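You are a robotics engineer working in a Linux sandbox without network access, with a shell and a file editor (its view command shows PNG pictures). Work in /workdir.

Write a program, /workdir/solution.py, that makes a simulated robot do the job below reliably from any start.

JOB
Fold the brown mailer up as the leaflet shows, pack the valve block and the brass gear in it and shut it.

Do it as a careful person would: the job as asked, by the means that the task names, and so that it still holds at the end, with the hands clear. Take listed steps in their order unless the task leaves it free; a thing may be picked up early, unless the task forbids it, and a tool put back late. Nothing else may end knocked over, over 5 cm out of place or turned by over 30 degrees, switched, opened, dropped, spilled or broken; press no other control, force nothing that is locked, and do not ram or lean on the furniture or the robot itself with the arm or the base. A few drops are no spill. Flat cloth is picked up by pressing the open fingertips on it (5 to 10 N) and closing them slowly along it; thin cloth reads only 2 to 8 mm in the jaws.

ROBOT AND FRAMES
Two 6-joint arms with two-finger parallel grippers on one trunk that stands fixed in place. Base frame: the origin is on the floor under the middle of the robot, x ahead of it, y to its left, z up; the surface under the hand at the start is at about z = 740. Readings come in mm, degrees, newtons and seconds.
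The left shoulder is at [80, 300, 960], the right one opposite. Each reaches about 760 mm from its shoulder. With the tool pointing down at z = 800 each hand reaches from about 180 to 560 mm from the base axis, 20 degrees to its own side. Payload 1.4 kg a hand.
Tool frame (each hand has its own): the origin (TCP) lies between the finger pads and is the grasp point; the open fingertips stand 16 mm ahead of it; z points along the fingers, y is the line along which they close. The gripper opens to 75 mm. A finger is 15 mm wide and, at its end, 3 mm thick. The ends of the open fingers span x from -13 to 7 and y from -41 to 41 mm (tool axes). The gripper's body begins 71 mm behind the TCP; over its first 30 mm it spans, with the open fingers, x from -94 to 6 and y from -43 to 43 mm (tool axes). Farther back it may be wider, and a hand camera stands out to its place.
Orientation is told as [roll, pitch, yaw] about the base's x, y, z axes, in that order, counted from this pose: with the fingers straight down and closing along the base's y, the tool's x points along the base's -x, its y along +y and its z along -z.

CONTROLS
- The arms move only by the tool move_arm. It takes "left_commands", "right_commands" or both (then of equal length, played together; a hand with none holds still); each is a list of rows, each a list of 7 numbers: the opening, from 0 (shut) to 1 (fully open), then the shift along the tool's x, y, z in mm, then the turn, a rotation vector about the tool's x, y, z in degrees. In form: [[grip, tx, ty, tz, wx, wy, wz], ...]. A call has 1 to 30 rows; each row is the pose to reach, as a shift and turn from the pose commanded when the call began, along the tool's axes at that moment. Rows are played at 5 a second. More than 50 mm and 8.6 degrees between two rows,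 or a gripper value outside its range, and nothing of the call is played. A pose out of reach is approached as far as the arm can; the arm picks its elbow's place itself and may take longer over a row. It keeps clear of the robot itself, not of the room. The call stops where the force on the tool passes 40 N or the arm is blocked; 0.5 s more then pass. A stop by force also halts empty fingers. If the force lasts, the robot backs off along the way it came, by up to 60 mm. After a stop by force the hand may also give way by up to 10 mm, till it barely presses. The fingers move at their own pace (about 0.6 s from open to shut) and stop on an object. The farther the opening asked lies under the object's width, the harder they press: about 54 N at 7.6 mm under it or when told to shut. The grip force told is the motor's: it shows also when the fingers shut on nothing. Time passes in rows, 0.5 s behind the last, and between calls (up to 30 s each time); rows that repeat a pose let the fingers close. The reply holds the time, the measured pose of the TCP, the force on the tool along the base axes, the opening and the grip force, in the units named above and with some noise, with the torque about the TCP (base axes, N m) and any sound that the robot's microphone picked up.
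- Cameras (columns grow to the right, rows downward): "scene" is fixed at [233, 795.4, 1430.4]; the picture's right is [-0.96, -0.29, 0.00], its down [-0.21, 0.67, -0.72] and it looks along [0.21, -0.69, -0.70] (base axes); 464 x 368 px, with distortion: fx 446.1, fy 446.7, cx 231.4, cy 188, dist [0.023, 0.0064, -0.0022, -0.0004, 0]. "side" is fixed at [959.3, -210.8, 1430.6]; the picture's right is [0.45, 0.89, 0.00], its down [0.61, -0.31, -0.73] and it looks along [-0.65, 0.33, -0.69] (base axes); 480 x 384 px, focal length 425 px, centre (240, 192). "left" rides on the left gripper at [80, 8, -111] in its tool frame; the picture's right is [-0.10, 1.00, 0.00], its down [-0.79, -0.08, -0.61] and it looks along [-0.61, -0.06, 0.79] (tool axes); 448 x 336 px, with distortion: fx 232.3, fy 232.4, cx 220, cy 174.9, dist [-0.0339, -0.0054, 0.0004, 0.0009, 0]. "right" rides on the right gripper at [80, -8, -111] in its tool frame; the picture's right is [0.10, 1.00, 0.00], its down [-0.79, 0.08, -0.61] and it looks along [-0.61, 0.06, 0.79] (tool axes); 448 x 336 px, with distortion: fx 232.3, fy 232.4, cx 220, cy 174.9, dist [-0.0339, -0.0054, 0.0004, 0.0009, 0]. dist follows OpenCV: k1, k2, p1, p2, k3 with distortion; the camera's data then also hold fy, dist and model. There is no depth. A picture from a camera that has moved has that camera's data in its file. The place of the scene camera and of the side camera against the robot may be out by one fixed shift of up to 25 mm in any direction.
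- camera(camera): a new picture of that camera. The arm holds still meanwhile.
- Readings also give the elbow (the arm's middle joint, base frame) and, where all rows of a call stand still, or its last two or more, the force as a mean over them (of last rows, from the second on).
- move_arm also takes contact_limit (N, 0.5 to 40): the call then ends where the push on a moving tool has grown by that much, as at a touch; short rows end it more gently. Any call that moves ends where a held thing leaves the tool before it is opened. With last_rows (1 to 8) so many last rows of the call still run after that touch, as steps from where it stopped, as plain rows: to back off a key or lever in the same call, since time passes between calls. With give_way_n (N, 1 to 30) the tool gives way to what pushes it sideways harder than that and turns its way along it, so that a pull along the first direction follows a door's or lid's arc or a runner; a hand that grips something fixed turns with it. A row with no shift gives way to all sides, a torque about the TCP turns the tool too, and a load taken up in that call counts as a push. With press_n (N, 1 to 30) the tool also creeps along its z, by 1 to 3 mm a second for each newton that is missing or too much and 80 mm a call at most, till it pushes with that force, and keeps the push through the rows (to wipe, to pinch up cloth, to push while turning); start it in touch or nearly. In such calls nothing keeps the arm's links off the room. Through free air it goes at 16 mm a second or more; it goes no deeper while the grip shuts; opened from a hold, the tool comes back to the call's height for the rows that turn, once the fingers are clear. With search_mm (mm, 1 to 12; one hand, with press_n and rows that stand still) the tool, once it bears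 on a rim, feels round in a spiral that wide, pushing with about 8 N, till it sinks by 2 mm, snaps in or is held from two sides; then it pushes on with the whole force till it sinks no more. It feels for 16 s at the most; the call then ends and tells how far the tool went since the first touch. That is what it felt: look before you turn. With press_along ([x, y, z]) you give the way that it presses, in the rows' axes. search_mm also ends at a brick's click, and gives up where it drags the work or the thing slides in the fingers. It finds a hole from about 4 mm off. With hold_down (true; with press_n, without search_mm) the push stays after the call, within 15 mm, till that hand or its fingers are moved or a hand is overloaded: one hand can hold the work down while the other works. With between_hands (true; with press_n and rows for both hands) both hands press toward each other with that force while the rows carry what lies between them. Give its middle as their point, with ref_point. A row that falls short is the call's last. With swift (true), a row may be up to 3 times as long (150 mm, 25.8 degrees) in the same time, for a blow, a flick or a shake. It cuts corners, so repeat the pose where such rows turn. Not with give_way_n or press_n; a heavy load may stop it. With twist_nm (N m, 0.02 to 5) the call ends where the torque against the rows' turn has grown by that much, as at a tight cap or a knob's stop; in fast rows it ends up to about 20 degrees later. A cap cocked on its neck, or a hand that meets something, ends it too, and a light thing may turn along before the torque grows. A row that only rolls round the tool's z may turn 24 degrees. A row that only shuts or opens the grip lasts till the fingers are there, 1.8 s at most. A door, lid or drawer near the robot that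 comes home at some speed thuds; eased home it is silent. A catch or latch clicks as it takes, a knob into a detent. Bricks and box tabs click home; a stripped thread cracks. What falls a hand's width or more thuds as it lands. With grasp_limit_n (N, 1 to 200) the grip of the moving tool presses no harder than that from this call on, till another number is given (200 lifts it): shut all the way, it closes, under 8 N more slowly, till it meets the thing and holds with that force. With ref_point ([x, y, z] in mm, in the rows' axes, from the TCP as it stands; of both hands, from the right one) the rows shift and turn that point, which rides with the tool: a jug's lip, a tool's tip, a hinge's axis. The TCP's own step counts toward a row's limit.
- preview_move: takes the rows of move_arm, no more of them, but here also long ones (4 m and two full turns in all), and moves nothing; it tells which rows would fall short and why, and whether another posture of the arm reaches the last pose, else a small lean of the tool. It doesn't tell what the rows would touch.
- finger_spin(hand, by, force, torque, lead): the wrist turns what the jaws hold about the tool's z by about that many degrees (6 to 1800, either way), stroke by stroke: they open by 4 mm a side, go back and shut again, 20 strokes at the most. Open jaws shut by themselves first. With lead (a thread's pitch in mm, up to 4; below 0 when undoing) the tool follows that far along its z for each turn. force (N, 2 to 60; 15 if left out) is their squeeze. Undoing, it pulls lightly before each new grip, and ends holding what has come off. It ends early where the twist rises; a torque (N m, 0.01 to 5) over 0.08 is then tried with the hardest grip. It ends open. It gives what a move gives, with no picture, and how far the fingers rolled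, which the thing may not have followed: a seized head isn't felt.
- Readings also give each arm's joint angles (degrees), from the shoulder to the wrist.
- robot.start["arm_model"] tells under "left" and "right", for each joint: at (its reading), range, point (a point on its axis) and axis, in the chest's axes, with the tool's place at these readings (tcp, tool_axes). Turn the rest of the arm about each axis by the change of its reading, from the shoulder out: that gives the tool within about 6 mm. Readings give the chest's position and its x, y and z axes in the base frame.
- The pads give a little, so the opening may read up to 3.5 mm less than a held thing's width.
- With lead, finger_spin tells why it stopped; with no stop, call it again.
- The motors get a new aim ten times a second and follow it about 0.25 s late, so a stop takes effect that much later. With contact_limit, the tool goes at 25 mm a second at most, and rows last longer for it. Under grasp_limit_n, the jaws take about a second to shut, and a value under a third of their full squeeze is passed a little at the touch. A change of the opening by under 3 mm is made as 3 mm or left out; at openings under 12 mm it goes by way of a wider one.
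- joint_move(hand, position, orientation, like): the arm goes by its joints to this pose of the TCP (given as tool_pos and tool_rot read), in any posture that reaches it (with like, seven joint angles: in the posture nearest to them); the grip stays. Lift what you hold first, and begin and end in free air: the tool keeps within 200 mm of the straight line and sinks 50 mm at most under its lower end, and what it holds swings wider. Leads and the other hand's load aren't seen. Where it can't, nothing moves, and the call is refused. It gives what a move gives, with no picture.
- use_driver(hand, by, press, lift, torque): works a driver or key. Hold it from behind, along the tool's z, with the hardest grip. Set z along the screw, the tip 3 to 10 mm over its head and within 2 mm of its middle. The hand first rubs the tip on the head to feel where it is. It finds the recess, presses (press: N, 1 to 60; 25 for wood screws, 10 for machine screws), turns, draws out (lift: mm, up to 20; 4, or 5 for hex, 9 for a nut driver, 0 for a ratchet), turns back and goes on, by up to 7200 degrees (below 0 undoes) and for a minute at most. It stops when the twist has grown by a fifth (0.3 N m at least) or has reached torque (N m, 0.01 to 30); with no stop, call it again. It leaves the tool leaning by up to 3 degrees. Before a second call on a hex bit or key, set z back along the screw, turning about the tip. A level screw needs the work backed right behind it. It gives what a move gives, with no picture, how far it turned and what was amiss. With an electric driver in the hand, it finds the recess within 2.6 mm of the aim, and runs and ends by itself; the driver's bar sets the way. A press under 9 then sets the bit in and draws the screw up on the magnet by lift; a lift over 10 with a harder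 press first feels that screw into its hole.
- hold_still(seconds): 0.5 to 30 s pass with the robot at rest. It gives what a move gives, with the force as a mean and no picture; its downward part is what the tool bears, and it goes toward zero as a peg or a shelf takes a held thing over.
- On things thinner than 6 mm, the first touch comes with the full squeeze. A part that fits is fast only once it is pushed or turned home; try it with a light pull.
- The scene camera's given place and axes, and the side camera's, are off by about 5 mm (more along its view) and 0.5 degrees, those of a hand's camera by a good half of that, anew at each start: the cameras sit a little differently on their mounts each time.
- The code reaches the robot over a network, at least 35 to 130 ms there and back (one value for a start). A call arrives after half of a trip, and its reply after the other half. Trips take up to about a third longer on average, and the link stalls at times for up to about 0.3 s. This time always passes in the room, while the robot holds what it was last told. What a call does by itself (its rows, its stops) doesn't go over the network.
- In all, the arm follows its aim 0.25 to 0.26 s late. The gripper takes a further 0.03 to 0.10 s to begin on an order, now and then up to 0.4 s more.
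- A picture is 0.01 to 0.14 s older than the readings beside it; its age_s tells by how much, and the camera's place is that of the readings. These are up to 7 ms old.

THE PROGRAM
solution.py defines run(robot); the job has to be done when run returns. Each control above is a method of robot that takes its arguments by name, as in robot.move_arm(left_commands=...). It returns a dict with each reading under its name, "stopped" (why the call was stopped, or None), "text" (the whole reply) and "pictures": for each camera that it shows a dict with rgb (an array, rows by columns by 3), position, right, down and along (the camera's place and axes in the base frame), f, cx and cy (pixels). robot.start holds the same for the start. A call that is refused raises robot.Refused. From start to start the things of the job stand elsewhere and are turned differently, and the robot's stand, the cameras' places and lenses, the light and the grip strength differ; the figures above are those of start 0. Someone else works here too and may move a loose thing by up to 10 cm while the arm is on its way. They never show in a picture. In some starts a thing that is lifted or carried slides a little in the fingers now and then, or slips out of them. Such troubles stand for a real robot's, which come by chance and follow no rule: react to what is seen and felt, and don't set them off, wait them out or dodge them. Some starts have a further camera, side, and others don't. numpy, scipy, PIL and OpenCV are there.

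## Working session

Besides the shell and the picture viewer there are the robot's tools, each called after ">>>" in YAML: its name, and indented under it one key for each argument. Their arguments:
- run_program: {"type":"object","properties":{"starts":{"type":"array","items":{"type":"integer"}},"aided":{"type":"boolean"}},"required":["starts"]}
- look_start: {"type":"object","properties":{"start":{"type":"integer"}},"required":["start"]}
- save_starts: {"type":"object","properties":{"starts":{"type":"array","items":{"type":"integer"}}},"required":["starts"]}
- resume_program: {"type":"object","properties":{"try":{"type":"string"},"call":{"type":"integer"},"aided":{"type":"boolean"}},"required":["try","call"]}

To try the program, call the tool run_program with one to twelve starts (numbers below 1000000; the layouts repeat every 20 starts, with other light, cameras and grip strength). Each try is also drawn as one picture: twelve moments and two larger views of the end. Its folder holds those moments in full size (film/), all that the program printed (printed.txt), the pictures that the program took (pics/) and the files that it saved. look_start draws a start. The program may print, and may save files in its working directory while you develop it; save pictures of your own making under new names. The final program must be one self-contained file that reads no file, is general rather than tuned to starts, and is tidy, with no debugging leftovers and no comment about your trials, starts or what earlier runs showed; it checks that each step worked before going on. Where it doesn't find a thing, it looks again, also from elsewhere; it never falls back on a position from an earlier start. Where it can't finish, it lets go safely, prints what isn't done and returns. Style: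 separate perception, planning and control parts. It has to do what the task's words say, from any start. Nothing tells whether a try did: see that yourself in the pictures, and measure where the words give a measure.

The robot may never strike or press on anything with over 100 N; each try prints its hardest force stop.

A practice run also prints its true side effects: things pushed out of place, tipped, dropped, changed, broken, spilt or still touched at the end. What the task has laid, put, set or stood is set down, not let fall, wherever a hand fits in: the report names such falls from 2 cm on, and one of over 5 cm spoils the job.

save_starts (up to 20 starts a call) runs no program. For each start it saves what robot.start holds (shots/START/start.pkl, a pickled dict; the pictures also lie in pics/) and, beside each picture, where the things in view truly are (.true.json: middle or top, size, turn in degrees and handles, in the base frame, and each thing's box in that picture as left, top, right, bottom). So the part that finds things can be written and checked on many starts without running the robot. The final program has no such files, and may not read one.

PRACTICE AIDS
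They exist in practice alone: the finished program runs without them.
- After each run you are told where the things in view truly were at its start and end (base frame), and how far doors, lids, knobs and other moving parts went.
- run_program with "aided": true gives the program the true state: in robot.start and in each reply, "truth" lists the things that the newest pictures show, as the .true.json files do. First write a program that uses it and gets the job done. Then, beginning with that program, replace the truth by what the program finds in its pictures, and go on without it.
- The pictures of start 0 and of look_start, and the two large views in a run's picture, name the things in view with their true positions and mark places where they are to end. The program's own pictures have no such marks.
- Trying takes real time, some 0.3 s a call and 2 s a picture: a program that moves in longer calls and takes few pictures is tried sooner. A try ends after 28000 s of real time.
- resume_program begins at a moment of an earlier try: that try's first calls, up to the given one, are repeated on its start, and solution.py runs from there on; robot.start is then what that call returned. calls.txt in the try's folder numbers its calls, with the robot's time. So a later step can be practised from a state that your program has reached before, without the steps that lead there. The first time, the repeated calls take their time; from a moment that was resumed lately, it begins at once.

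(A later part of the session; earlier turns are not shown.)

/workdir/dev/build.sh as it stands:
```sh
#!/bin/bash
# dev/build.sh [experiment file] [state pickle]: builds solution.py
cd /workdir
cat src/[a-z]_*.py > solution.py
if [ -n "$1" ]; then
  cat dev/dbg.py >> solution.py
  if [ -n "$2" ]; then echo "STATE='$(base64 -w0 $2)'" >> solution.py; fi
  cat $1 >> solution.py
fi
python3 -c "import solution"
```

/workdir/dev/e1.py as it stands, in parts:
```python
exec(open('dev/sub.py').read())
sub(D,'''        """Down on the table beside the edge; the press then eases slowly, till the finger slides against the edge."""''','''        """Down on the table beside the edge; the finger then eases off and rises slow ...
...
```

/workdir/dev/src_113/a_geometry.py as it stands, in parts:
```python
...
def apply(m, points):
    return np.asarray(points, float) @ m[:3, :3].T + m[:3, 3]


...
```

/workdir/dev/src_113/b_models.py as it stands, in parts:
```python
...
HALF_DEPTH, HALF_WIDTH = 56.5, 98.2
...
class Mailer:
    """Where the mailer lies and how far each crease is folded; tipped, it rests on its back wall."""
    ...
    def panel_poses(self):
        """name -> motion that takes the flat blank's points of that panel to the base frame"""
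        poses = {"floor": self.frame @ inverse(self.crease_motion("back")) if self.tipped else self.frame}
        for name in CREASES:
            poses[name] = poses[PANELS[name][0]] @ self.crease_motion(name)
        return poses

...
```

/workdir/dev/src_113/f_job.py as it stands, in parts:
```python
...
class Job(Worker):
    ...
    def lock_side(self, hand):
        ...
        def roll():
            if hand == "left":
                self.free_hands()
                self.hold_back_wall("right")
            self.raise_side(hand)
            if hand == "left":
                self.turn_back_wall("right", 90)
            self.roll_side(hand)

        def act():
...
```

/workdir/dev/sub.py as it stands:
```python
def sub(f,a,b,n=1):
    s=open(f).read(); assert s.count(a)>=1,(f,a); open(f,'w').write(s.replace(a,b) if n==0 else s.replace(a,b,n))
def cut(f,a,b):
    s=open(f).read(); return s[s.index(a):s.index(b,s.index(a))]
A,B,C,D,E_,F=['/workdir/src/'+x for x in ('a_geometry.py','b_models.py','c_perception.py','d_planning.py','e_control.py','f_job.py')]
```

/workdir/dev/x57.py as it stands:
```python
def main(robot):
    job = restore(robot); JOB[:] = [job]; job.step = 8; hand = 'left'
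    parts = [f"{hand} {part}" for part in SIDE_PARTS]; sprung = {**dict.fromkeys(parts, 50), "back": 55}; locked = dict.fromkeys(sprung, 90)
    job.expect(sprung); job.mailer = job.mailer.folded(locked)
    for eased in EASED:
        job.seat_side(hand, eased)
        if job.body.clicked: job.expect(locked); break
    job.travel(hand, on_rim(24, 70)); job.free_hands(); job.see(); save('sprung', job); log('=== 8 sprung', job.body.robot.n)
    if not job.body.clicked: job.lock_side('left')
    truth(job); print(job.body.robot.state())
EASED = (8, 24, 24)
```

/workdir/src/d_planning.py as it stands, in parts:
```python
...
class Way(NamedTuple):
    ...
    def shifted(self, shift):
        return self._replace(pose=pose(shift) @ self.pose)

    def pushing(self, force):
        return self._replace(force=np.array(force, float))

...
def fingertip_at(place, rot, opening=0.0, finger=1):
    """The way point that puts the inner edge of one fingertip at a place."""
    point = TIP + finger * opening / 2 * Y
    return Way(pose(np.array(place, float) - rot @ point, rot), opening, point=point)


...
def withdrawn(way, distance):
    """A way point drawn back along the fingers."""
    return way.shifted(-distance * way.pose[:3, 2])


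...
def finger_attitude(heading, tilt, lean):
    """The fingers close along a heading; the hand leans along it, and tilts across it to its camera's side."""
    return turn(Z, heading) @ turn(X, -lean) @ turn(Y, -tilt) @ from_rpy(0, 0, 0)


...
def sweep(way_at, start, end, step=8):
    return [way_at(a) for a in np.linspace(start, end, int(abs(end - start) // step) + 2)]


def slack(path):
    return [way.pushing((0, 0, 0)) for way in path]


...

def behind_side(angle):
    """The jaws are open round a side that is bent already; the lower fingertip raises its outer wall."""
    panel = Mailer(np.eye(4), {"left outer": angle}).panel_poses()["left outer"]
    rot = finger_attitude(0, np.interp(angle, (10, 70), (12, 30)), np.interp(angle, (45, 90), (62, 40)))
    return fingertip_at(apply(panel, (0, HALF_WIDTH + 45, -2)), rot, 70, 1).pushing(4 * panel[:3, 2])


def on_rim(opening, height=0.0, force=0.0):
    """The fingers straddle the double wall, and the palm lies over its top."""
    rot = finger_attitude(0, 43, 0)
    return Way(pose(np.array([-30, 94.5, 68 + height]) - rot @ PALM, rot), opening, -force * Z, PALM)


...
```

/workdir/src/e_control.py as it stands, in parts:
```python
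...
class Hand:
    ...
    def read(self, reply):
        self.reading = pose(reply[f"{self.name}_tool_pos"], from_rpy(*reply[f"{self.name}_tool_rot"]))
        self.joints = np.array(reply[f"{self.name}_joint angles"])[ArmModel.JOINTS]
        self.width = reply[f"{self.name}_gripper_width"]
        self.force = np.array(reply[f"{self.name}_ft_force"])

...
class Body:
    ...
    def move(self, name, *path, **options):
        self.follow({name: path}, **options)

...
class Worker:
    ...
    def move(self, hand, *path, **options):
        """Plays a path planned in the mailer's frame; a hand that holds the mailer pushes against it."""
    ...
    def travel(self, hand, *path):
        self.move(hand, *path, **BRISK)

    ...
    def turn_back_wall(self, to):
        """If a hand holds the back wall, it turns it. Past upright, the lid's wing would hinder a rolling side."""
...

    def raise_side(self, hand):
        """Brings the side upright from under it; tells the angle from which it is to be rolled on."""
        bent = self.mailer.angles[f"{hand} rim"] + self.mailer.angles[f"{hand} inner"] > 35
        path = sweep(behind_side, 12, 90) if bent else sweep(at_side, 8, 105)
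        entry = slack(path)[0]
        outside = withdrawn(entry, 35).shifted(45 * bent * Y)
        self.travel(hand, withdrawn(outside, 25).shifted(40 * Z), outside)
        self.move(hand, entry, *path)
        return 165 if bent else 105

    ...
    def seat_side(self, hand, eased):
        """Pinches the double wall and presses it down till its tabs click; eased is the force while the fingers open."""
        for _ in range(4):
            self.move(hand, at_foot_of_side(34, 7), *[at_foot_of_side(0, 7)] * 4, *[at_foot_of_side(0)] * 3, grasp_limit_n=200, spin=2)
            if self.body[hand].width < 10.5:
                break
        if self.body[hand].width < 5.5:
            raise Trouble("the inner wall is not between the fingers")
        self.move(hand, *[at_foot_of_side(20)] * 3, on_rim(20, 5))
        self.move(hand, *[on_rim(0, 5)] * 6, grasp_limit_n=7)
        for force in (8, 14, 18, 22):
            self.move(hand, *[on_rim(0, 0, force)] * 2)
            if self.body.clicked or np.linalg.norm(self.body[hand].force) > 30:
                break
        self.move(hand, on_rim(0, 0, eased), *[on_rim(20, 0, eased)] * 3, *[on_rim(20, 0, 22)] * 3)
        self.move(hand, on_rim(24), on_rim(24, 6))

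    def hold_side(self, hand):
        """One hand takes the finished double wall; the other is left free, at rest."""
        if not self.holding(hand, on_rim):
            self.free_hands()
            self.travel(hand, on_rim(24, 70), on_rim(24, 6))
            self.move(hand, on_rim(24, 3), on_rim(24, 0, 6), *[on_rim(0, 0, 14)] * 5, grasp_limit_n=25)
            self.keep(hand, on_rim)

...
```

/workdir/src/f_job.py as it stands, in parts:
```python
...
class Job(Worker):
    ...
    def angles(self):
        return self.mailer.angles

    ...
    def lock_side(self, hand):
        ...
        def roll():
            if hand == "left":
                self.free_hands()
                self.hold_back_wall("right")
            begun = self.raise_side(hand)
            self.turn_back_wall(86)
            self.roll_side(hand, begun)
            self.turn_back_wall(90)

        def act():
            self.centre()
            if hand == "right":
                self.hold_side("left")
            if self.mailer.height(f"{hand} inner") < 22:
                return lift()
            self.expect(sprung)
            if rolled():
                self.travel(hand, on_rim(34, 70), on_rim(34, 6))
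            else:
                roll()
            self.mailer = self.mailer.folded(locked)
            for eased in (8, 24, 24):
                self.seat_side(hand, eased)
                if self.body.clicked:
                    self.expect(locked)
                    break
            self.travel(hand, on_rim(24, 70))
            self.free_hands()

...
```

>>> resume_program:
  try: "120_start78"
  call: 336
  aided: true

```text
start 78: the program ran to its end; ended at 1311 s after 321 calls; force stops 6, the hardest at 50 N; side effects: none; picture: runs/121_start78/film.png
truly, at the start (base frame, mm): brown mailer middle [430.0, 82.0, 741.0], turned -82.0 degrees; valve block middle [481.0, 479.0, 748.0], turned -95.0 degrees; brown mailer inside top [434.0, 83.0, 743.0], turned -82.0 degrees; brass gear middle [488.0, -265.0, 748.0], turned -96.0 degrees; brown mailer left front ear middle [328.0, 189.0, 741.0], turned to -0.0 degrees (shut 90.0, open 0.0); brown mailer front wall middle [343.0, 70.0, 741.0], turned to 0.0 degrees (shut 90.0, open 0.0); brown mailer left outer wall middle [413.0, 211.0, 741.0], turned to -0.0 degrees (shut 90.0, open 0.0); brown mailer left wall top middle [408.0, 246.0, 741.0], turned to 0.0 degrees (shut 90.0, open 0.0); brown mailer left inner wall middle [403.0, 280.0, 741.0], turned to 0.0 degrees (shut 90.0, open 0.0); brown mailer left back ear middle [500.0, 213.0, 741.0], turned to 0.0 degrees (shut 90.0, open 0.0); brown mailer right front ear middle [360.0, -48.0, 741.0], turned to -0.0 degrees (shut 90.0, open 0.0); brown mailer back wall middle [517.0, 94.0, 741.0], turned to -0.0 degrees (shut 90.0, open 0.0); brown mailer right outer wall middle [448.0, -47.0, 741.0], turned to -0.0 degrees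 (shut 90.0, open 0.0); brown mailer left lid wing middle [588.0, 215.0, 741.0], turned to 0.0 degrees (shut 90.0, open 0.0); brown mailer right wall top middle [452.0, -81.0, 741.0], turned to 0.0 degrees (shut 90.0, open 0.0); brown mailer right inner wall middle [457.0, -115.0, 741.0], turned to 0.0 degrees (shut 90.0, open 0.0)
truly, at the end (base frame, mm): brown mailer middle [389.0, -34.0, 741.0], turned -89.0 degrees; valve block middle [481.0, 479.0, 748.0], turned -95.0 degrees; brown mailer inside top [393.0, -34.0, 743.0], turned -89.0 degrees; brass gear middle [430.0, -396.0, 748.0], turned -111.0 degrees; brown mailer right inner wall middle [393.0, -233.0, 743.0], turned to 0.5 degrees (shut 90.0, open 0.0); brown mailer right wall top middle [392.0, -199.0, 742.0], turned to 0.6 degrees (shut 90.0, open 0.0); brown mailer right front ear middle [358.0, -138.0, 771.0], turned to 71.3 degrees (shut 90.0, open 0.0); brown mailer right outer wall middle [391.0, -164.0, 742.0], turned to 0.3 degrees (shut 90.0, open 0.0); brown mailer left wall top middle [386.0, 105.0, 794.0], turned to 8.1 degrees (shut 90.0, open 0.0); brown mailer left inner wall middle [386.0, 83.0, 817.0], turned to 80.3 degrees (shut 90.0, open 0.0); brown mailer right back ear middle [443.0, -129.0, 780.0], turned to 89.2 degrees (shut 90.0, open 0.0); brown mailer left outer wall middle [386.0, 84.0, 766.0], turned to 51.3 degrees (shut 90.0, open 0.0); brown mailer left front ear middle [356.0, 59.0, 771.0], turned to 91.2 degrees (shut 90.0, open 0.0); brown mailer left back ear middle [439.0, 64.0, 780.0], turned to 83.6 degrees (shut 90.0, open 0.0); brown mailer left lid wing middle [509.0, 78.0, 840.0], turned to -0.9 degrees (shut 90.0, open 0.0); brown mailer front wall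 middle [333.0, -36.0, 773.0], turned to 90.5 degrees (shut 90.0, open 0.0)
truly, parts that move: brown mailer left front ear turns from 90 (shut) to 0 (open) degrees: -0 at the start, -0 to 137.4 on the way, 91.2 at the end; brown mailer front wall turns from 90 (shut) to 0 (open) degrees: 0 at the start, 0 to 92.3 on the way, 90.5 at the end; brown mailer left outer wall turns from 90 (shut) to 0 (open) degrees: -0 at the start, -0 to 90.5 on the way, 51.3 at the end; brown mailer left wall top turns from 90 (shut) to 0 (open) degrees: 0 at the start, -15.5 to 74.4 on the way, 8.1 at the end; brown mailer left inner wall turns from 90 (shut) to 0 (open) degrees: 0 at the start, 0 to 143.6 on the way, 80.3 at the end; brown mailer left back ear turns from 90 (shut) to 0 (open) degrees: 0 at the start, 0 to 131.6 on the way, 83.6 at the end; brown mailer right front ear turns from 90 (shut) to 0 (open) degrees: -0 at the start, -0 to 90.5 on the way, 71.3 at the end; brown mailer back wall turns from 90 (shut) to 0 (open) degrees: -0 at the start, -0 to 92.4 on the way, 56.4 at the end
locking the left side: stopped in row 9 (left hand): the force on the tool passed its limi
locking the left side: stopped in row 5 (left hand): the force on the tool passed its limi
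locking the left side: stopped in row 9 (left hand): the force on the tool passed its limi
locking the left side: stopped in row 5 (left hand): the force on the tool passed its limi
locking the left side: stopped in row 9 (left hand): the force on the tool passed its limi
locking the left side: stopped in row 8 (left hand): the force on the tool passed its limi
Traceback (most recent call last):
  File "solution.py", line 2373, in run
    try: main(robot)
         ~~~~^^^^^^^
  File "solution.py", line 2386, in main
    if not job.body.clicked: job.lock_side('left')
                             ~~~~~~~~~~~~~^^^^^^^^
  File "solution.py", line 2148, in lock_side
    self.attempt(f"locking the {hand} side", lambda: rolled() and self.body.clicked, act, 6, rolled)
    ~~~~~~~~~~~~^^^^^^^^^^^^^^^^^^^^^^^^^^^^^^^^^^^^^^^^^^^^^^^^^^^^^^^^^^^^^^^^^^^^^^^^^^^^^^^^^^^^
  File "solution.py", line 1890, in attempt
    raise Unfinished(what)
sol.Unfinished: locking the left side
```

```bash
cd /workdir; grep -v "^  ~" runs/121_start78/log.txt | cut -c1-170; grep "turn_back\|raise_side\|roll_side\|seat_side" runs/121_start78/trace.txt | sed 's/| r at[^>]*//; s/ at=[^ ]*//' | grep ">> [a-zA-Z]" | cut -c1-150 | head -50
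```

```text
#377 t=760 SEE0 378.2 4.2 y-2.4 t0 F=90? B=58? lfe=90 lbe=85 lo=51 lr=40 li=72 rfe=87 rbe=87 | err [ 0.3 -1.1 -0.1] lr:22/40 li:93/72 a=0.61 17s 
=== 8 sprung 377
#392 t=784 SEE1 380.8 2.2 y-0.6 t0 F=90? B=58? lfe=90 lbe=85 lo=51 lr=40 li=72 rfe=87 rbe=87 | err [ 0.3 -0.6 -0.1] lfe:94/90 lo:46/51 lr:19/40 li:97/72 a=0.61 1s 
  #403 EXTRA roll:2124>roll_side:1642 {} stopped in row 9 (left hand): the force on the tool passed its limit at 41 N (the readings are from after the stop); the commande
PRINT locking the left side: stopped in row 9 (left hand): the force on the tool passed its limit at 41 N (the readings are from after the stop); the commanded pose is no
#423 t=850 SEE2 386.8 -25.0 y1.8 t0 F=90? B=56? lfe=91 lbe=84 lo=52 lr=23 li=77 rfe=83 rbe=89 | err [ 0.8 -1.1 -0.3] lfe:96/91 lo:46/52 lr:16/23 li:88/77 a=0.63 15s 
#438 t=874 SEE3 379.4 -3.2 y-0.3 t0 F=90? B=55? lfe=91 lbe=84 lo=51 lr=23 li=77 rfe=83 rbe=89 | err [ 0.2 -0.3 -0.4] lfe:98/91 lr:16/23 li:87/77 a=0.58 1s 
  #451 EXTRA act:2140>seat_side:1647 {} stopped in row 5 (left hand): the force on the tool passed its limit at 43 N (the readings are from after the stop); the commanded
PRINT locking the left side: stopped in row 5 (left hand): the force on the tool passed its limit at 43 N (the readings are from after the stop); the commanded pose is no
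#471 t=944 SEE4 379.8 -32.8 y-0.6 t0 F=89? B=56? lfe=89 lbe=84 lo=51 lr=8 li=80 rfe=71 rbe=89 | err [-0.  -1.6 -0.1] lo:45/51 lr:24/8 li:70/80 a=0.62 15s 
#486 t=968 SEE5 380.2 -4.6 y-0.6 t0 F=89? B=55? lfe=89 lbe=84 lo=51 lr=8 li=80 rfe=71 rbe=89 | err [-0.3 -0.2 -0.2] lfe:95/89 lbe:89/84 lo:47/51 lr:18/8 li:74/80 a=0.60 1
  #497 EXTRA roll:2124>roll_side:1642 {} stopped in row 9 (left hand): the force on the tool passed its limit at 41 N (the readings are from after the stop); the commande
PRINT locking the left side: stopped in row 9 (left hand): the force on the tool passed its limit at 41 N (the readings are from after the stop); the commanded pose is no
#517 t=1035 SEE6 380.0 -30.0 y2.3 t0 F=90? B=56? lfe=91 lbe=84 lo=52 lr=8 li=80 rfe=71 rbe=89 | err [ 0.2 -0.7  0.1] lfe:98/91 lbe:89/84 lo:46/52 lr:20/8 li:74/80 a=0.60 
#532 t=1060 SEE7 380.2 -7.4 y-0.6 t0 F=90? B=56? lfe=91 lbe=84 lo=51 lr=8 li=80 rfe=71 rbe=89 | err [ 0.4 -0.4 -0.1] lfe:98/91 a=0.63 1s 
  #545 EXTRA act:2140>seat_side:1647 {} stopped in row 5 (left hand): the force on the tool passed its limit at 50 N (the readings are from after the stop); the commanded
PRINT locking the left side: stopped in row 5 (left hand): the force on the tool passed its limit at 50 N (the readings are from after the stop); the commanded pose is no
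#565 t=1127 SEE8 396.2 -32.0 y-6.1 t0 F=90 B=56? lfe=91 lbe=84 lo=51 lr=8 li=80 rfe=71 rbe=89 | err [-0.4 -0.6 -0. ] lfe:96/91 lo:46/51 lr:16/8 a=0.63 13s 
#580 t=1152 SEE9 379.4 -3.8 y-0.9 t0 F=89? B=54? lfe=91 lbe=84 lo=51 lr=8 li=80 rfe=71 rbe=89 | err [-0.3 -0.8 -0.1] lfe:95/91 lbe:89/84 lo:46/51 lr:16/8 a=0.58 1s 
  #591 EXTRA roll:2124>roll_side:1642 {} stopped in row 9 (left hand): the force on the tool passed its limit at 44 N (the readings are from after the stop); the commande
PRINT locking the left side: stopped in row 9 (left hand): the force on the tool passed its limit at 44 N (the readings are from after the stop); the commanded pose is no
#611 t=1219 SEE10 386.6 -30.0 y-0.2 t0 F=90? B=56? lfe=91 lbe=84 lo=51 lr=8 li=80 rfe=71 rbe=89 | err [-0.1 -0.5 -0.2] lfe:97/91 lbe:88/84 lo:47/51 lr:22/8 li:71/80 a=0.5
#626 t=1244 SEE11 380.6 -5.6 y-0.8 t0 F=89? B=56? lfe=91 lbe=84 lo=51 lr=8 li=80 rfe=71 rbe=89 | err [ 0.4 -0.5 -0.2] lfe:97/91 lbe:88/84 lo:47/51 lr:14/8 a=0.61 1s 
  #637 EXTRA roll:2124>roll_side:1642 {} stopped in row 8 (left hand): the force on the tool passed its limit at 49 N (the readings are from after the stop); the commande
PRINT locking the left side: stopped in row 8 (left hand): the force on the tool passed its limit at 49 N (the readings are from after the stop); the commanded pose is no
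#657 t=1311 SEE12 388.8 -34.4 y1.3 t0 F=90? B=56? lfe=91 lbe=84 lo=51 lr=8 li=80 rfe=71 rbe=89 | err [-0.1 -1.  -0.2] lfe:95/91 lbe:88/84 lo:45/51 lr:26/8 li:68/80 a=0.62
PRINT Traceback (most recent call last):
  File "solution.py", line 2373, in run
    try: main(robot)
         ~~~~^^^^^^^
  File "solution.py", line 2386, in main
    if not job.body.clicked: job.lock_side('left')
                             ~~~~~~~~~~~~~^^^^^^^^
  File "solution.py", line 2148, in lock_side
    self.attempt(f"locking the {hand} side", lambda: rolled() and self.body.clicked, act, 6, rolled)
    ~~~~~~~~~~~~^^^^^^^^^^^^^^^^^^^^^^^^^^^^^^^^^^^^^^^^^^^^^^^^^^^^^^^^^^^^^^^^^^^^^^^^^^^^^^^^^^^^
  File "solution.py", line 1890, in attempt
    raise Unfinished(what)
sol.Unfinished: locking the left side

338 seat_side:1652 l err=-3.6,0.1,-2.2 ff=0,0,0 P=-2,4,3 F=5 w=20 >> lr=52 li=118
339 seat_side:1653 l err=-0.6,1.4,-0.7 ff=0,0,0 P=-1,2,2 F=1 w=10 >> li=123
340 seat_side:1655 l err=-1.2,2.0,-3.8 ff=0,0,-8 P=1,-3,-10 F=10 w=10 >> lr=57
341 seat_side:1655 l err=-2.2,2.3,-4.9 ff=0,0,-14 P=2,0,-18 F=21 w=9 >> lr=60 li=120
344 seat_side:1658 l err=-4.4,2.3,-8.8 ff=0,0,-22 P=3,-1,-25 F=27 w=19 >> lr=74 li=96
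345 seat_side:1659 l err=-0.3,-1.2,-0.4 ff=0,0,0 P=-0,2,2 F=3 w=22 >> lr=65 li=102
346 seat_side:1647 l err=3.9,6.7,2.1 ff=0,0,0 P=1,-4,-2 F=10 w=8 >> x=377 y=7 lr=61 li=119
347 seat_side:1652 l err=-7.7,3.2,-3.6 ff=0,0,0 P=-1,2,4 F=4 w=20 >> x=379 lr=58 li=112
348 seat_side:1653 l err=-3.6,4.4,-2.0 ff=0,0,0 P=1,0,-1 F=1 w=9 >> y=6 li=120
349 seat_side:1655 l err=-4.5,5.8,-3.9 ff=0,0,-8 P=2,0,-9 F=11 w=9 >> lr=60
350 seat_side:1655 l err=-5.3,5.9,-5.7 ff=0,0,-14 P=4,-1,-22 F=23 w=10 >> lr=65 li=115
352 seat_side:1658 l err=-7.9,5.7,-10.7 ff=0,0,-22 P=3,3,-25 F=28 w=20 >> lr=74 li=95
353 seat_side:1659 l err=-0.9,1.3,-1.1 ff=0,0,0 P=-1,3,3 F=3 w=24 >> lr=68
354 seat_side:1647 l err=-0.3,5.5,0.3 ff=0,0,0 P=1,-3,-2 F=8 w=8 >> x=376 li=111
355 seat_side:1652 l err=-4.5,1.9,-2.8 ff=0,0,0 P=-1,1,2 F=3 w=20 >> x=380 lr=59
356 seat_side:1653 l err=-3.0,3.6,-2.2 ff=0,0,0 P=2,-1,-2 F=0 w=9 >> li=120
357 seat_side:1655 l err=-4.8,4.7,-4.6 ff=0,0,-8 P=5,-3,-16 F=20 w=10 >> rfe=86
358 seat_side:1655 l err=-4.5,5.2,-6.7 ff=0,0,-14 P=6,-3,-25 F=30 w=10 >> lr=68 li=112
361 seat_side:1658 l err=-7.2,5.1,-9.9 ff=0,0,-22 P=6,3,-27 F=29 w=20 >> lr=74 li=97
362 seat_side:1659 l err=-0.4,0.3,-0.3 ff=0,0,0 P=-0,1,3 F=3 w=22 >> lr=68
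396 turn_back_wall:1625 r err=-3.4,-1.0,-2.4 ff=0,0,-12 P=6,-0,-26 F=26 w=2 >> B=78
398 raise_side:1637 l err=2.6,-7.7,6.9 ff=-0,-4,0 P=-0,-1,1 F=2 w=70 >> x=372 y=-4 yaw=5 lbe=92 lo=90 rbe=97
399 turn_back_wall:1625 r err=-4.6,-1.7,-4.2 ff=0,0,-12 P=5,-1,-21 F=20 w=2 >> B=89
400 roll_side:1642 l err=-12.4,5.7,-11.5 ff=-0,-2,-6 P=-0,1,1 F=2 w=62 >> x=371 y=-7 yaw=7 lbe=87 lo=60 li=77
401 roll_side:1642 l err=-3.1,5.8,-5.8 ff=-0,-0,-6 P=8,-10,-18 F=21 w=48 >> x=377 y=-12 yaw=5 lfe=108 lbe=103 lo=68 lr=15 li=103
402 roll_side:1642 l err=0.9,-1.3,1.4 ff=-0,-0,-6 P=9,-9,-23 F=27 w=47 >> x=381 y=-17 lfe=123 lbe=114 lo=71 lr=6 li=111
403 roll_side:1642 l err=29.2,-21.4,32.9 ff=-0,-2,-2 P=-1,-0,-5 F=6 w=31 >> x=392 y=-32 yaw=0 B=92 lbe=89 lr=17 li=101
442 turn_back_wall:1625 r err=-3.0,-1.2,-3.9 ff=0,0,-12 P=4,-0,-22 F=23 w=2 >> B=78
444 raise_side:1637 l err=1.3,-11.1,8.5 ff=0,-4,0 P=-0,-0,4 F=4 w=70 >> x=367 y=-14 yaw=6 lbe=96 lo=89 rbe=98
445 turn_back_wall:1625 r err=-9.0,-5.0,-9.4 ff=0,0,-12 P=-2,-2,-8 F=7 w=2 >> B=87 lbe=89 lo=85
446 roll_side:1642 l err=-12.2,3.8,-11.5 ff=0,-2,-6 P=-2,3,2 F=3 w=59 >> x=364 y=-16 lbe=86 lo=59 lr=29 li=90
447 roll_side:1642 l err=-4.8,3.6,-5.6 ff=-0,-0,-6 P=9,-9,-19 F=22 w=47 >> x=369 y=-20 lbe=113 lo=69 lr=9 li=108
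448 roll_side:1642 l err=3.0,-3.8,2.8 ff=0,-1,-6 P=6,-5,-16 F=20 w=47 >> B=92 lbe=128 lo=75 rfe=79
449 roll_side:1642 l err=16.7,-30.6,20.4 ff=0,-2,-2 P=1,3,-11 F=35 w=42 >> x=379 y=-35 yaw=1 lbe=131 lo=79 lr=-3 li=118
450 turn_back_wall:1625 r err=-5.5,-20.4,-10.7 ff=0,0,-12 P=-19,1,17 F=14 w=3 >> rfe=76
451 seat_side:1647 l err=34.4,-38.4,48.5 ff=0,0,0 P=-0,-1,-4 F=4 w=44 >> x=387 yaw=-3 lr=1 li=114 rfe=69 rbe=96
490 turn_back_wall:1625 r err=-5.1,-1.3,-5.4 ff=0,0,-12 P=2,-1,-14 F=15 w=2 >> B=79
492 raise_side:1637 l err=2.5,-10.4,6.0 ff=0,-4,0 P=-1,-1,4 F=3 w=70 >> x=368 y=-14 yaw=8 lbe=90 lo=90 rbe=99
493 turn_back_wall:1625 r err=-4.2,-2.1,-6.3 ff=0,0,-12 P=3,-1,-14 F=12 w=2 >> B=89
494 roll_side:1642 l err=-9.4,6.2,-9.9 ff=0,-2,-6 P=-1,-0,1 F=1 w=62 >> lbe=87 lo=59 lr=16 li=103
495 roll_side:1642 l err=-0.7,8.7,-4.4 ff=0,-0,-6 P=10,-10,-20 F=23 w=48 >> x=372 y=-22 lfe=104 lbe=100 lo=64 lr=9 li=109
496 roll_side:1642 l err=1.7,2.4,1.6 ff=0,-0,-6 P=10,-10,-23 F=28 w=46 >> y=-23 yaw=5 lfe=132 lbe=123 lo=69 lr=4 li=112
497 roll_side:1642 l err=28.0,-23.6,28.1 ff=0,-2,-2 P=0,-0,-4 F=4 w=38 >> x=383 y=-31 yaw=1 B=92 lfe=91 lbe=105 lo=78 lr=9
536 turn_back_wall:1625 r err=-3.8,-0.4,-3.7 ff=0,0,-12 P=1,-2,-16 F=15 w=2 >> B=77
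538 raise_side:1637 l err=0.4,-5.7,4.4 ff=-0,-4,0 P=-1,-3,3 F=4 w=70 >> x=376 y=-10 yaw=2 lbe=90 lo=90 rbe=94
539 turn_back_wall:1625 r err=-4.4,-1.2,-5.1 ff=0,0,-12 P=2,-2,-14 F=14 w=2 >> B=88
540 roll_side:1642 l err=-11.7,5.4,-12.4 ff=-0,-2,-6 P=-2,-0,1 F=3 w=59 >> x=373 y=-13 yaw=4 lbe=87 lo=62 lr=16 li=102
541 roll_side:1642 l err=-5.7,3.7,-8.0 ff=0,-0,-6 P=4,-4,-10 F=11 w=47 >> x=375 B=91 lbe=125 lo=76 lr=3 li=113
542 roll_side:1642 l err=-0.8,0.3,-0.3 ff=-0,-0,-6 P=5,-6,-18 F=22 w=48 >> x=377 y=-15 yaw=3 lbe=128 lr=1
543 roll_side:1642 l err=13.7,-29.1,18.6 ff=-0,-2,-2 P=2,2,-11 F=38 w=44 >> x=387 y=-34 yaw=-1 lo=80 lr=-5 li=120 rbe=97
```

```bash
cd /workdir && python3 - <<'E'
exec(open('dev/sub.py').read())
old=cut(D,'def behind_side','def on_rim(')
sub(D,old,'''def behind_side(angle):
    """The jaws are open round a side that is bent already: one finger raises the outer wall, then the other comes down inside."""
    panel = Mailer(np.eye(4), {"left outer": min(angle, 90)}).panel_poses()["left outer"]
    rot = finger_attitude(0, np.interp(angle, (10, 70, 150), (12, 30, 38)), np.interp(angle, (45, 90, 200), (62, 45, 13)))
    way = fingertip_at(apply(panel, (0, HALF_WIDTH + 42, -2)), rot, np.interp(angle, (90, 200), (70, 47)), 1)
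    return way.pushing(np.interp(angle, (60, 90), (3, 1)) * panel[:3, 2] - np.interp(angle, (120, 200), (0, 4)) * Z)


''')
old=cut(E_,'    def raise_side(self, hand):','        for _ in range(4):')
sub(E_,old,'''    def raise_side(self, hand, way_at, start, end):
        path = sweep(way_at, start, end)
        entry = slack(path)[0]
        outside = withdrawn(entry.shifted((210 - apply(entry.pose, entry.point)[1]) * Y), 35)
        self.travel(hand, withdrawn(outside, 25).shifted(40 * Z), outside)
        self.move(hand, entry, *path)

    def roll_side(self, hand):
        """Raises the side from under it and rolls its inner wall over."""
        if self.mailer.angles[f"{hand} rim"] + self.mailer.angles[f"{hand} inner"] < 40:
            self.raise_side(hand, at_side, 8, 105)
            stages = (at_side, 105, 165), (at_side, 165, 180), (at_side, 180, 195), (at_side, 195, 255)
        else:
            self.raise_side(hand, behind_side, 12, 90)
            stages = (behind_side, 90, 160), (behind_side, 160, 200), (at_side, 205, 255)
        self.turn_back_wall(86)
        for stage in stages:
            self.move(hand, *sweep(*stage))
        self.turn_back_wall(90)

    def seat_side(self, hand, gap):
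        """Closes the double wall and presses it down till its tabs click; the fingers guide it, with a gap or pinching lightly."""
''')
sub(E_,'''        self.move(hand, *[on_rim(0, 5)] * 6, grasp_limit_n=7)
        for force in (8, 14, 18, 22):
            self.move(hand, *[on_rim(0, 0, force)] * 2)
''','''        self.move(hand, *[on_rim(gap, 5)] * 6, grasp_limit_n=200 if gap else 7)
        for force in (8, 14, 18, 22):
            self.move(hand, *[on_rim(gap, 0, force)] * 2)
''')
sub(E_,'on_rim(0, 0, eased), *[on_rim(20, 0, eased)] * 3','on_rim(gap, 0, 8), *[on_rim(20, 0, 8)] * 3')
sub(F,'''            begun = self.raise_side(hand)
            self.turn_back_wall(86)
            self.roll_side(hand, begun)
            self.turn_back_wall(90)
''','''            self.roll_side(hand)
''')
sub(F,'''            for eased in (8, 24, 24):
                self.seat_side(hand, eased)''','''            for gap in (0, 12.5, 10.5):
                self.seat_side(hand, gap)''')
E
sed -i 's/EASED = .*/EASED = (0, 12.5, 10.5)/; s/    if not job.body.clicked: job.lock_side.*//' dev/x57.py; dev/build.sh dev/x57.py runs/120_start78/rolled.pkl
```

```text
(no output)
```

>>> resume_program:
  try: "120_start78"
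  call: 336
  aided: true

```text
start 78: the program ran to its end; ended at 762 s after 44 calls; force stops 0; side effects: none; picture: runs/122_start78/film.png
truly, at the start (base frame, mm): brown mailer middle [430.0, 82.0, 741.0], turned -82.0 degrees; valve block middle [481.0, 479.0, 748.0], turned -95.0 degrees; brown mailer inside top [434.0, 83.0, 743.0], turned -82.0 degrees; brass gear middle [488.0, -265.0, 748.0], turned -96.0 degrees; brown mailer left front ear middle [328.0, 189.0, 741.0], turned to -0.0 degrees (shut 90.0, open 0.0); brown mailer front wall middle [343.0, 70.0, 741.0], turned to 0.0 degrees (shut 90.0, open 0.0); brown mailer left outer wall middle [413.0, 211.0, 741.0], turned to -0.0 degrees (shut 90.0, open 0.0); brown mailer left wall top middle [408.0, 246.0, 741.0], turned to 0.0 degrees (shut 90.0, open 0.0); brown mailer left inner wall middle [403.0, 280.0, 741.0], turned to 0.0 degrees (shut 90.0, open 0.0); brown mailer left back ear middle [500.0, 213.0, 741.0], turned to 0.0 degrees (shut 90.0, open 0.0); brown mailer right front ear middle [360.0, -48.0, 741.0], turned to -0.0 degrees (shut 90.0, open 0.0); brown mailer back wall middle [517.0, 94.0, 741.0], turned to -0.0 degrees (shut 90.0, open 0.0); brown mailer right outer wall middle [448.0, -47.0, 741.0], turned to -0.0 degrees (shut 90.0, open 0.0); brown mailer left lid wing middle [588.0, 215.0, 741.0], turned to 0.0 degrees (shut 90.0, open 0.0); brown mailer right wall top middle [452.0, -81.0, 741.0], turned to 0.0 degrees (shut 90.0, open 0.0); brown mailer right inner wall middle [457.0, -115.0, 741.0], turned to 0.0 degrees (shut 90.0, open 0.0)
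truly, at the end (base frame, mm): brown mailer middle [377.0, 4.0, 741.0], turned -92.0 degrees; valve block middle [481.0, 479.0, 748.0], turned -95.0 degrees; brown mailer inside top [381.0, 4.0, 743.0], turned -92.0 degrees; brass gear middle [430.0, -396.0, 748.0], turned -111.0 degrees; brown mailer left wall top middle [381.0, 142.0, 794.0], turned to 38.7 degrees (shut 90.0, open 0.0); brown mailer right inner wall middle [371.0, -195.0, 744.0], turned to 0.7 degrees (shut 90.0, open 0.0); brown mailer left inner wall middle [381.0, 112.0, 806.0], turned to 73.0 degrees (shut 90.0, open 0.0); brown mailer right wall top middle [372.0, -161.0, 742.0], turned to 1.1 degrees (shut 90.0, open 0.0); brown mailer left outer wall middle [381.0, 122.0, 766.0], turned to 50.9 degrees (shut 90.0, open 0.0); brown mailer left front ear middle [349.0, 100.0, 772.0], turned to 89.5 degrees (shut 90.0, open 0.0); brown mailer right front ear middle [343.0, -91.0, 772.0], turned to 88.1 degrees (shut 90.0, open 0.0); brown mailer right outer wall middle [373.0, -126.0, 742.0], turned to 0.6 degrees (shut 90.0, open 0.0); brown mailer right lid wing middle [493.0, -110.0, 842.0], turned to 0.0 degrees (shut 90.0, open 0.0); brown mailer left back ear middle [431.0, 99.0, 780.0], turned to 84.9 degrees (shut 90.0, open 0.0); brown mailer left lid wing middle [500.0, 110.0, 841.0], turned to -1.4 degrees (shut 90.0, open 0.0); brown mailer right back ear middle [425.0, -94.0, 780.0], turned to 88.3 degrees (shut 90.0, open 0.0)
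truly, parts that move: brown mailer left front ear turns from 90 (shut) to 0 (open) degrees: -0 at the start, -0 to 90.1 on the way, 89.5 at the end; brown mailer front wall turns from 90 (shut) to 0 (open) degrees: 0 at the start, 0 to 91.5 on the way, 90.2 at the end; brown mailer left outer wall turns from 90 (shut) to 0 (open) degrees: -0 at the start, -0 to 90.5 on the way, 50.9 at the end; brown mailer left wall top turns from 90 (shut) to 0 (open) degrees: 0 at the start, 0 to 73.6 on the way, 38.7 at the end; brown mailer left inner wall turns from 90 (shut) to 0 (open) degrees: 0 at the start, 0 to 133.7 on the way, 73 at the end; brown mailer left back ear turns from 90 (shut) to 0 (open) degrees: 0 at the start, 0 to 84.9 on the way, 84.9 at the end; brown mailer right front ear turns from 90 (shut) to 0 (open) degrees: -0 at the start, -0 to 90.4 on the way, 88.1 at the end; brown mailer back wall turns from 90 (shut) to 0 (open) degrees: -0 at the start, -0 to 91.5 on the way, 58.1 at the end
377.0 3.8 y-1.8 t0 F=90? B=58? lfe=90 lbe=85 lo=51 lr=39 li=73 rfe=88 rbe=88
```

```bash
cd /workdir; grep -v "^  ~" runs/122_start78/log.txt | cut -c1-170; grep "turn_back\|raise_side\|roll_side\|seat_side" runs/122_start78/trace.txt | sed 's/| r at[^>]*//; s/ at=[^ ]*//' | tail -n +10 | cut -c1-150 | head -20
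```

```text
#378 t=761 SEE0 377.0 3.8 y-1.8 t0 F=90? B=58? lfe=90 lbe=85 lo=51 lr=39 li=73 rfe=88 rbe=88 | err [ 0.1 -1.8 -0.2] lfe:94/90 lbe:89/85 lo:46/51 lr:25/39 li:91/73 a=0.59 
=== 8 sprung 378
PRINT 377.0 3.8 y-1.8 t0 F=90? B=58? lfe=90 lbe=85 lo=51 lr=39 li=73 rfe=88 rbe=88
346 seat_side:1654 l err=4.5,6.4,2.4 ff=0,0,0 P=1,-3,-1 F=9 w=8 >> x=377 y=7 L=-5 lr=60 li=119
347 seat_side:1659 l err=-3.4,2.1,-2.1 ff=0,0,0 P=-0,0,1 F=1 w=18 >> x=380 L=-2 lr=56 li=114
348 seat_side:1660 l err=-2.4,3.8,-1.0 ff=0,0,0 P=-2,1,1 F=4 w=11 >> li=120
349 seat_side:1662 l err=-4.4,5.1,-4.0 ff=0,0,-8 P=0,-1,-9 F=11 w=11 
350 seat_side:1662 l err=-4.4,5.6,-5.8 ff=0,0,-14 P=3,-2,-21 F=22 w=11 >> lr=66 li=113
351 seat_side:1662 l err=-5.9,6.0,-8.1 ff=0,0,-18 P=4,-1,-25 F=28 w=11 >> lr=70 li=110
352 seat_side:1662 l err=-6.8,7.9,-10.3 ff=0,0,-22 P=3,-1,-24 F=27 w=11 >> 
353 seat_side:1665 l err=-6.8,4.9,-9.8 ff=0,0,-22 P=2,-1,-26 F=27 w=20 >> 
354 seat_side:1666 l err=0.9,1.6,-0.8 ff=0,0,0 P=-2,3,2 F=3 w=23 >> lr=67 li=106
355 seat_side:1654 l err=2.0,6.2,0.3 ff=0,0,0 P=1,-4,-2 F=9 w=8 >> x=378 lr=69 li=111
356 seat_side:1659 l err=-2.1,2.0,-0.3 ff=0,0,0 P=-3,2,-1 F=3 w=21 >> x=381 lr=57
357 seat_side:1660 l err=-0.2,5.3,0.2 ff=0,0,0 P=1,0,-0 F=2 w=9 >> li=120
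358 seat_side:1662 l err=-2.1,5.2,-4.6 ff=0,0,-8 P=3,0,-12 F=13 w=11 >> lr=65 li=115
359 seat_side:1662 l err=-2.8,5.5,-5.4 ff=0,0,-14 P=2,-1,-18 F=18 w=11 >> 
360 seat_side:1662 l err=-3.8,5.3,-6.4 ff=0,0,-18 P=2,-2,-22 F=24 w=11 >> lr=68 li=111
361 seat_side:1662 l err=-5.9,6.8,-8.9 ff=0,0,-22 P=2,-2,-24 F=26 w=11 >> 
362 seat_side:1665 l err=-4.8,5.6,-8.6 ff=0,0,-22 P=4,-0,-23 F=25 w=20 >> lr=74 li=98
363 seat_side:1666 l err=-0.1,0.5,-1.6 ff=0,0,0 P=-1,2,3 F=4 w=23 >> lr=67
```

```bash
cd /workdir && python3 - <<'E'
exec(open('dev/sub.py').read())
sub(E_,'''        for force in (8, 14, 18, 22):
            self.move(hand, *[on_rim(gap, 0, force)] * 2)
            if self.body.clicked or np.linalg.norm(self.body[hand].force) > 30:
''','''        for force in (8, *range(14, 43 if gap else 23, 4)):
            self.move(hand, *[on_rim(gap, 0, force)] * 2)
            if self.body.clicked or np.linalg.norm(self.body[hand].force) > (35 if gap else 30):
''')
E
sed -i 's/EASED = .*/EASED = (0, 13, 13)/' dev/x57.py; dev/build.sh dev/x57.py runs/120_start78/rolled.pkl
```

```text
(no output)
```

>>> resume_program:
  try: "120_start78"
  call: 336
  aided: true

```text
start 78: the program ran to its end; ended at 719 s after 28 calls; force stops 1, the hardest at 41 N; side effects: mailer right front ear is still touched; mailer right back ear is still touched; mailer left inner is still touched; mailer left roll is still touched; picture: runs/123_start78/film.png
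truly, at the start (base frame, mm): brown mailer middle [430.0, 82.0, 741.0], turned -82.0 degrees; valve block middle [481.0, 479.0, 748.0], turned -95.0 degrees; brown mailer inside top [434.0, 83.0, 743.0], turned -82.0 degrees; brass gear middle [488.0, -265.0, 748.0], turned -96.0 degrees; brown mailer left front ear middle [328.0, 189.0, 741.0], turned to -0.0 degrees (shut 90.0, open 0.0); brown mailer front wall middle [343.0, 70.0, 741.0], turned to 0.0 degrees (shut 90.0, open 0.0); brown mailer left outer wall middle [413.0, 211.0, 741.0], turned to -0.0 degrees (shut 90.0, open 0.0); brown mailer left wall top middle [408.0, 246.0, 741.0], turned to 0.0 degrees (shut 90.0, open 0.0); brown mailer left inner wall middle [403.0, 280.0, 741.0], turned to 0.0 degrees (shut 90.0, open 0.0); brown mailer left back ear middle [500.0, 213.0, 741.0], turned to 0.0 degrees (shut 90.0, open 0.0); brown mailer right front ear middle [360.0, -48.0, 741.0], turned to -0.0 degrees (shut 90.0, open 0.0); brown mailer back wall middle [517.0, 94.0, 741.0], turned to -0.0 degrees (shut 90.0, open 0.0); brown mailer right outer wall middle [448.0, -47.0, 741.0], turned to -0.0 degrees (shut 90.0, open 0.0); brown mailer left lid wing middle [588.0, 215.0, 741.0], turned to 0.0 degrees (shut 90.0, open 0.0); brown mailer right wall top middle [452.0, -81.0, 741.0], turned to 0.0 degrees (shut 90.0, open 0.0); brown mailer right inner wall middle [457.0, -115.0, 741.0], turned to 0.0 degrees (shut 90.0, open 0.0)
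truly, at the end (base frame, mm): brown mailer middle [380.0, 7.0, 741.0], turned -92.0 degrees; valve block middle [481.0, 479.0, 748.0], turned -95.0 degrees; brown mailer left outer wall middle [383.0, 105.0, 773.0], turned to 89.8 degrees (shut 90.0, open 0.0); brown mailer left inner wall middle [383.0, 97.0, 776.0], turned to 108.0 degrees (shut 90.0, open 0.0); brown mailer right back ear middle [408.0, -90.0, 771.0], turned to 87.5 degrees (shut 90.0, open 0.0); brown mailer right front ear middle [346.0, -89.0, 771.0], turned to 86.7 degrees (shut 90.0, open 0.0); brown mailer left front ear middle [352.0, 103.0, 771.0], turned to 89.5 degrees (shut 90.0, open 0.0); brown mailer left wall top middle [383.0, 102.0, 806.0], turned to 69.6 degrees (shut 90.0, open 0.0); brown mailer right outer wall middle [376.0, -123.0, 742.0], turned to 0.8 degrees (shut 90.0, open 0.0); brown mailer right wall top middle [375.0, -158.0, 743.0], turned to 1.1 degrees (shut 90.0, open 0.0); brown mailer right lid wing middle [432.0, -105.0, 860.0], turned to 0.0 degrees (shut 90.0, open 0.0); brown mailer back wall middle [436.0, 5.0, 773.0], turned to 91.4 degrees (shut 90.0, open 0.0); brown mailer left lid wing middle [439.0, 115.0, 860.0], turned to -1.4 degrees (shut 90.0, open 0.0); brown mailer right inner wall middle [374.0, -192.0, 744.0], turned to 0.7 degrees (shut 90.0, open 0.0); brown mailer front wall middle [324.0, 9.0, 773.0], turned to 90.5 degrees (shut 90.0, open 0.0); brown mailer lid middle [435.0, 5.0, 859.0], turned to -1.5 degrees (shut 90.0, open 0.0)
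truly, parts that move: brown mailer left front ear turns from 90 (shut) to 0 (open) degrees: -0 at the start, -0 to 90.1 on the way, 89.5 at the end; brown mailer front wall turns from 90 (shut) to 0 (open) degrees: 0 at the start, 0 to 91.5 on the way, 90.5 at the end; brown mailer left outer wall turns from 90 (shut) to 0 (open) degrees: -0 at the start, -0 to 90.5 on the way, 89.8 at the end; brown mailer left wall top turns from 90 (shut) to 0 (open) degrees: 0 at the start, 0 to 74 on the way, 69.6 at the end; brown mailer left inner wall turns from 90 (shut) to 0 (open) degrees: 0 at the start, 0 to 133.7 on the way, 108 at the end; brown mailer left back ear turns from 90 (shut) to 0 (open) degrees: 0 at the start, 0 to 0 on the way, 0 at the end; brown mailer right front ear turns from 90 (shut) to 0 (open) degrees: -0 at the start, -0 to 90.4 on the way, 86.7 at the end; brown mailer back wall turns from 90 (shut) to 0 (open) degrees: -0 at the start, -0 to 91.5 on the way, 91.4 at the end
^^^^^^^^^^^^^^^^^^^^^^^^^^^^^^^^^^^^
  File "solution.py", line 1453, in move
    self.bod
```

```bash
cd /workdir; grep -v "^  ~" runs/123_start78/log.txt | cut -c1-170; grep "turn_back\|raise_side\|roll_side\|seat_side" runs/123_start78/trace.txt | sed 's/| r at[^>]*//; s/ at=[^ ]*//' | tail -n +12 | cut -c1-150 | head -14
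```

```text
  #364 EXTRA main:2387>seat_side:1662 {} stopped in row 2 (left hand): the force on the tool passed its limit at 41 N (the readings are from after the stop); the commande
PRINT ^^^^^^^^^^^^^^^^^^^^^^^^^^^^^^^^^^^^
  File "solution.py", line 1453, in move
    self.body.follow(paths, **options)
    ~~~~~~~~~~~~~~~~^^^^^^^^^^^^^^^^^^
  File "solution.py", line 1411, in follow
    self._play(rows[:played], **options)
    ~~~~~~~~~~^^^^^^^^^^^^^^^^^^^^^^^^^^
  File "solution.py", line 2352, in _traced
    try: _play0(body, rows, **o)
         ~~~~~~^^^^^^^^^^^^^^^^^
  File "solution.py", line 1380, in _play
    raise (Slip if "left the tool" in reply["stopped"] else Trouble)(reply["stopped"])
<run_path>.Trouble: stopped in row 2 (left hand): the force on the tool passed its limit at 41 N (the readings are from after the stop); the commanded pose is now the mea

348 seat_side:1660 l err=-1.5,3.6,-0.9 ff=0,0,0 P=-2,2,-1 F=3 w=13 >> li=118
349 seat_side:1662 l err=-4.0,4.5,-4.0 ff=0,0,-8 P=1,1,-9 F=10 w=13 
350 seat_side:1662 l err=-4.5,4.5,-5.8 ff=0,0,-14 P=3,-2,-18 F=19 w=13 >> lr=67 li=109
351 seat_side:1662 l err=-5.3,5.2,-8.2 ff=0,0,-18 P=4,-2,-25 F=28 w=14 >> 
352 seat_side:1662 l err=-7.3,7.8,-10.6 ff=0,0,-22 P=3,-0,-26 F=28 w=14 >> 
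353 seat_side:1662 l err=-8.8,7.6,-12.1 ff=0,0,-26 P=4,-2,-32 F=35 w=14 >> lr=70
354 seat_side:1665 l err=-6.6,5.8,-11.0 ff=0,0,-22 P=4,-1,-28 F=29 w=20 >> li=106
355 seat_side:1666 l err=-0.2,1.9,-0.7 ff=0,0,0 P=-1,0,4 F=3 w=23 >> lr=67
356 seat_side:1654 l err=1.7,6.6,1.8 ff=0,0,0 P=1,-3,-2 F=6 w=8 >> x=377 li=111
357 seat_side:1659 l err=-7.5,3.1,-3.7 ff=0,0,0 P=-1,3,3 F=4 w=20 >> x=380 lr=59
358 seat_side:1660 l err=-3.9,4.6,-2.1 ff=0,0,0 P=-2,1,1 F=3 w=13 >> li=117
359 seat_side:1662 l err=-5.9,6.1,-4.4 ff=0,0,-8 P=1,-1,-11 F=12 w=13 >> lr=62
360 seat_side:1662 l err=-6.2,6.5,-6.0 ff=0,0,-14 P=4,-1,-24 F=24 w=13 >> lr=69 li=108
361 seat_side:1662 l err=-6.7,6.5,-6.8 ff=0,0,-18 P=4,-1,-27 F=29 w=13 >> 
```

```bash
cd /workdir && python3 - <<'E'
exec(open('dev/sub.py').read())
old=cut(E_,'        self.move(hand, *[on_rim(gap, 5)] * 6','    def hold_side(self')
sub(E_,old,'''        self.move(hand, *[on_rim(gap, 5)] * 6, grasp_limit_n=7)
        for force in (8, 14, 18, 22):
            self.move(hand, *[on_rim(gap, 0, force)] * 2)
            if self.body.clicked or np.linalg.norm(self.body[hand].force) > 30:
                break
        if gap:
            for squeeze in (15, 30, 200):
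                self.move(hand, *[on_rim(0, 0, force)] * 5, grasp_limit_n=squeeze)
                self.move(hand, *[on_rim(gap, 0, force)] * 4)
        self.move(hand, on_rim(gap, 0, 8), *[on_rim(20, 0, 8)] * 3, *[on_rim(20, 0, 22)] * 3)
        self.move(hand, on_rim(24), on_rim(24, 6))

''')
E
sed -i 's/EASED = .*/EASED = (0, 13, 13)/' dev/x57.py; dev/build.sh dev/x57.py runs/120_start78/rolled.pkl
```

```text
(no output)
```

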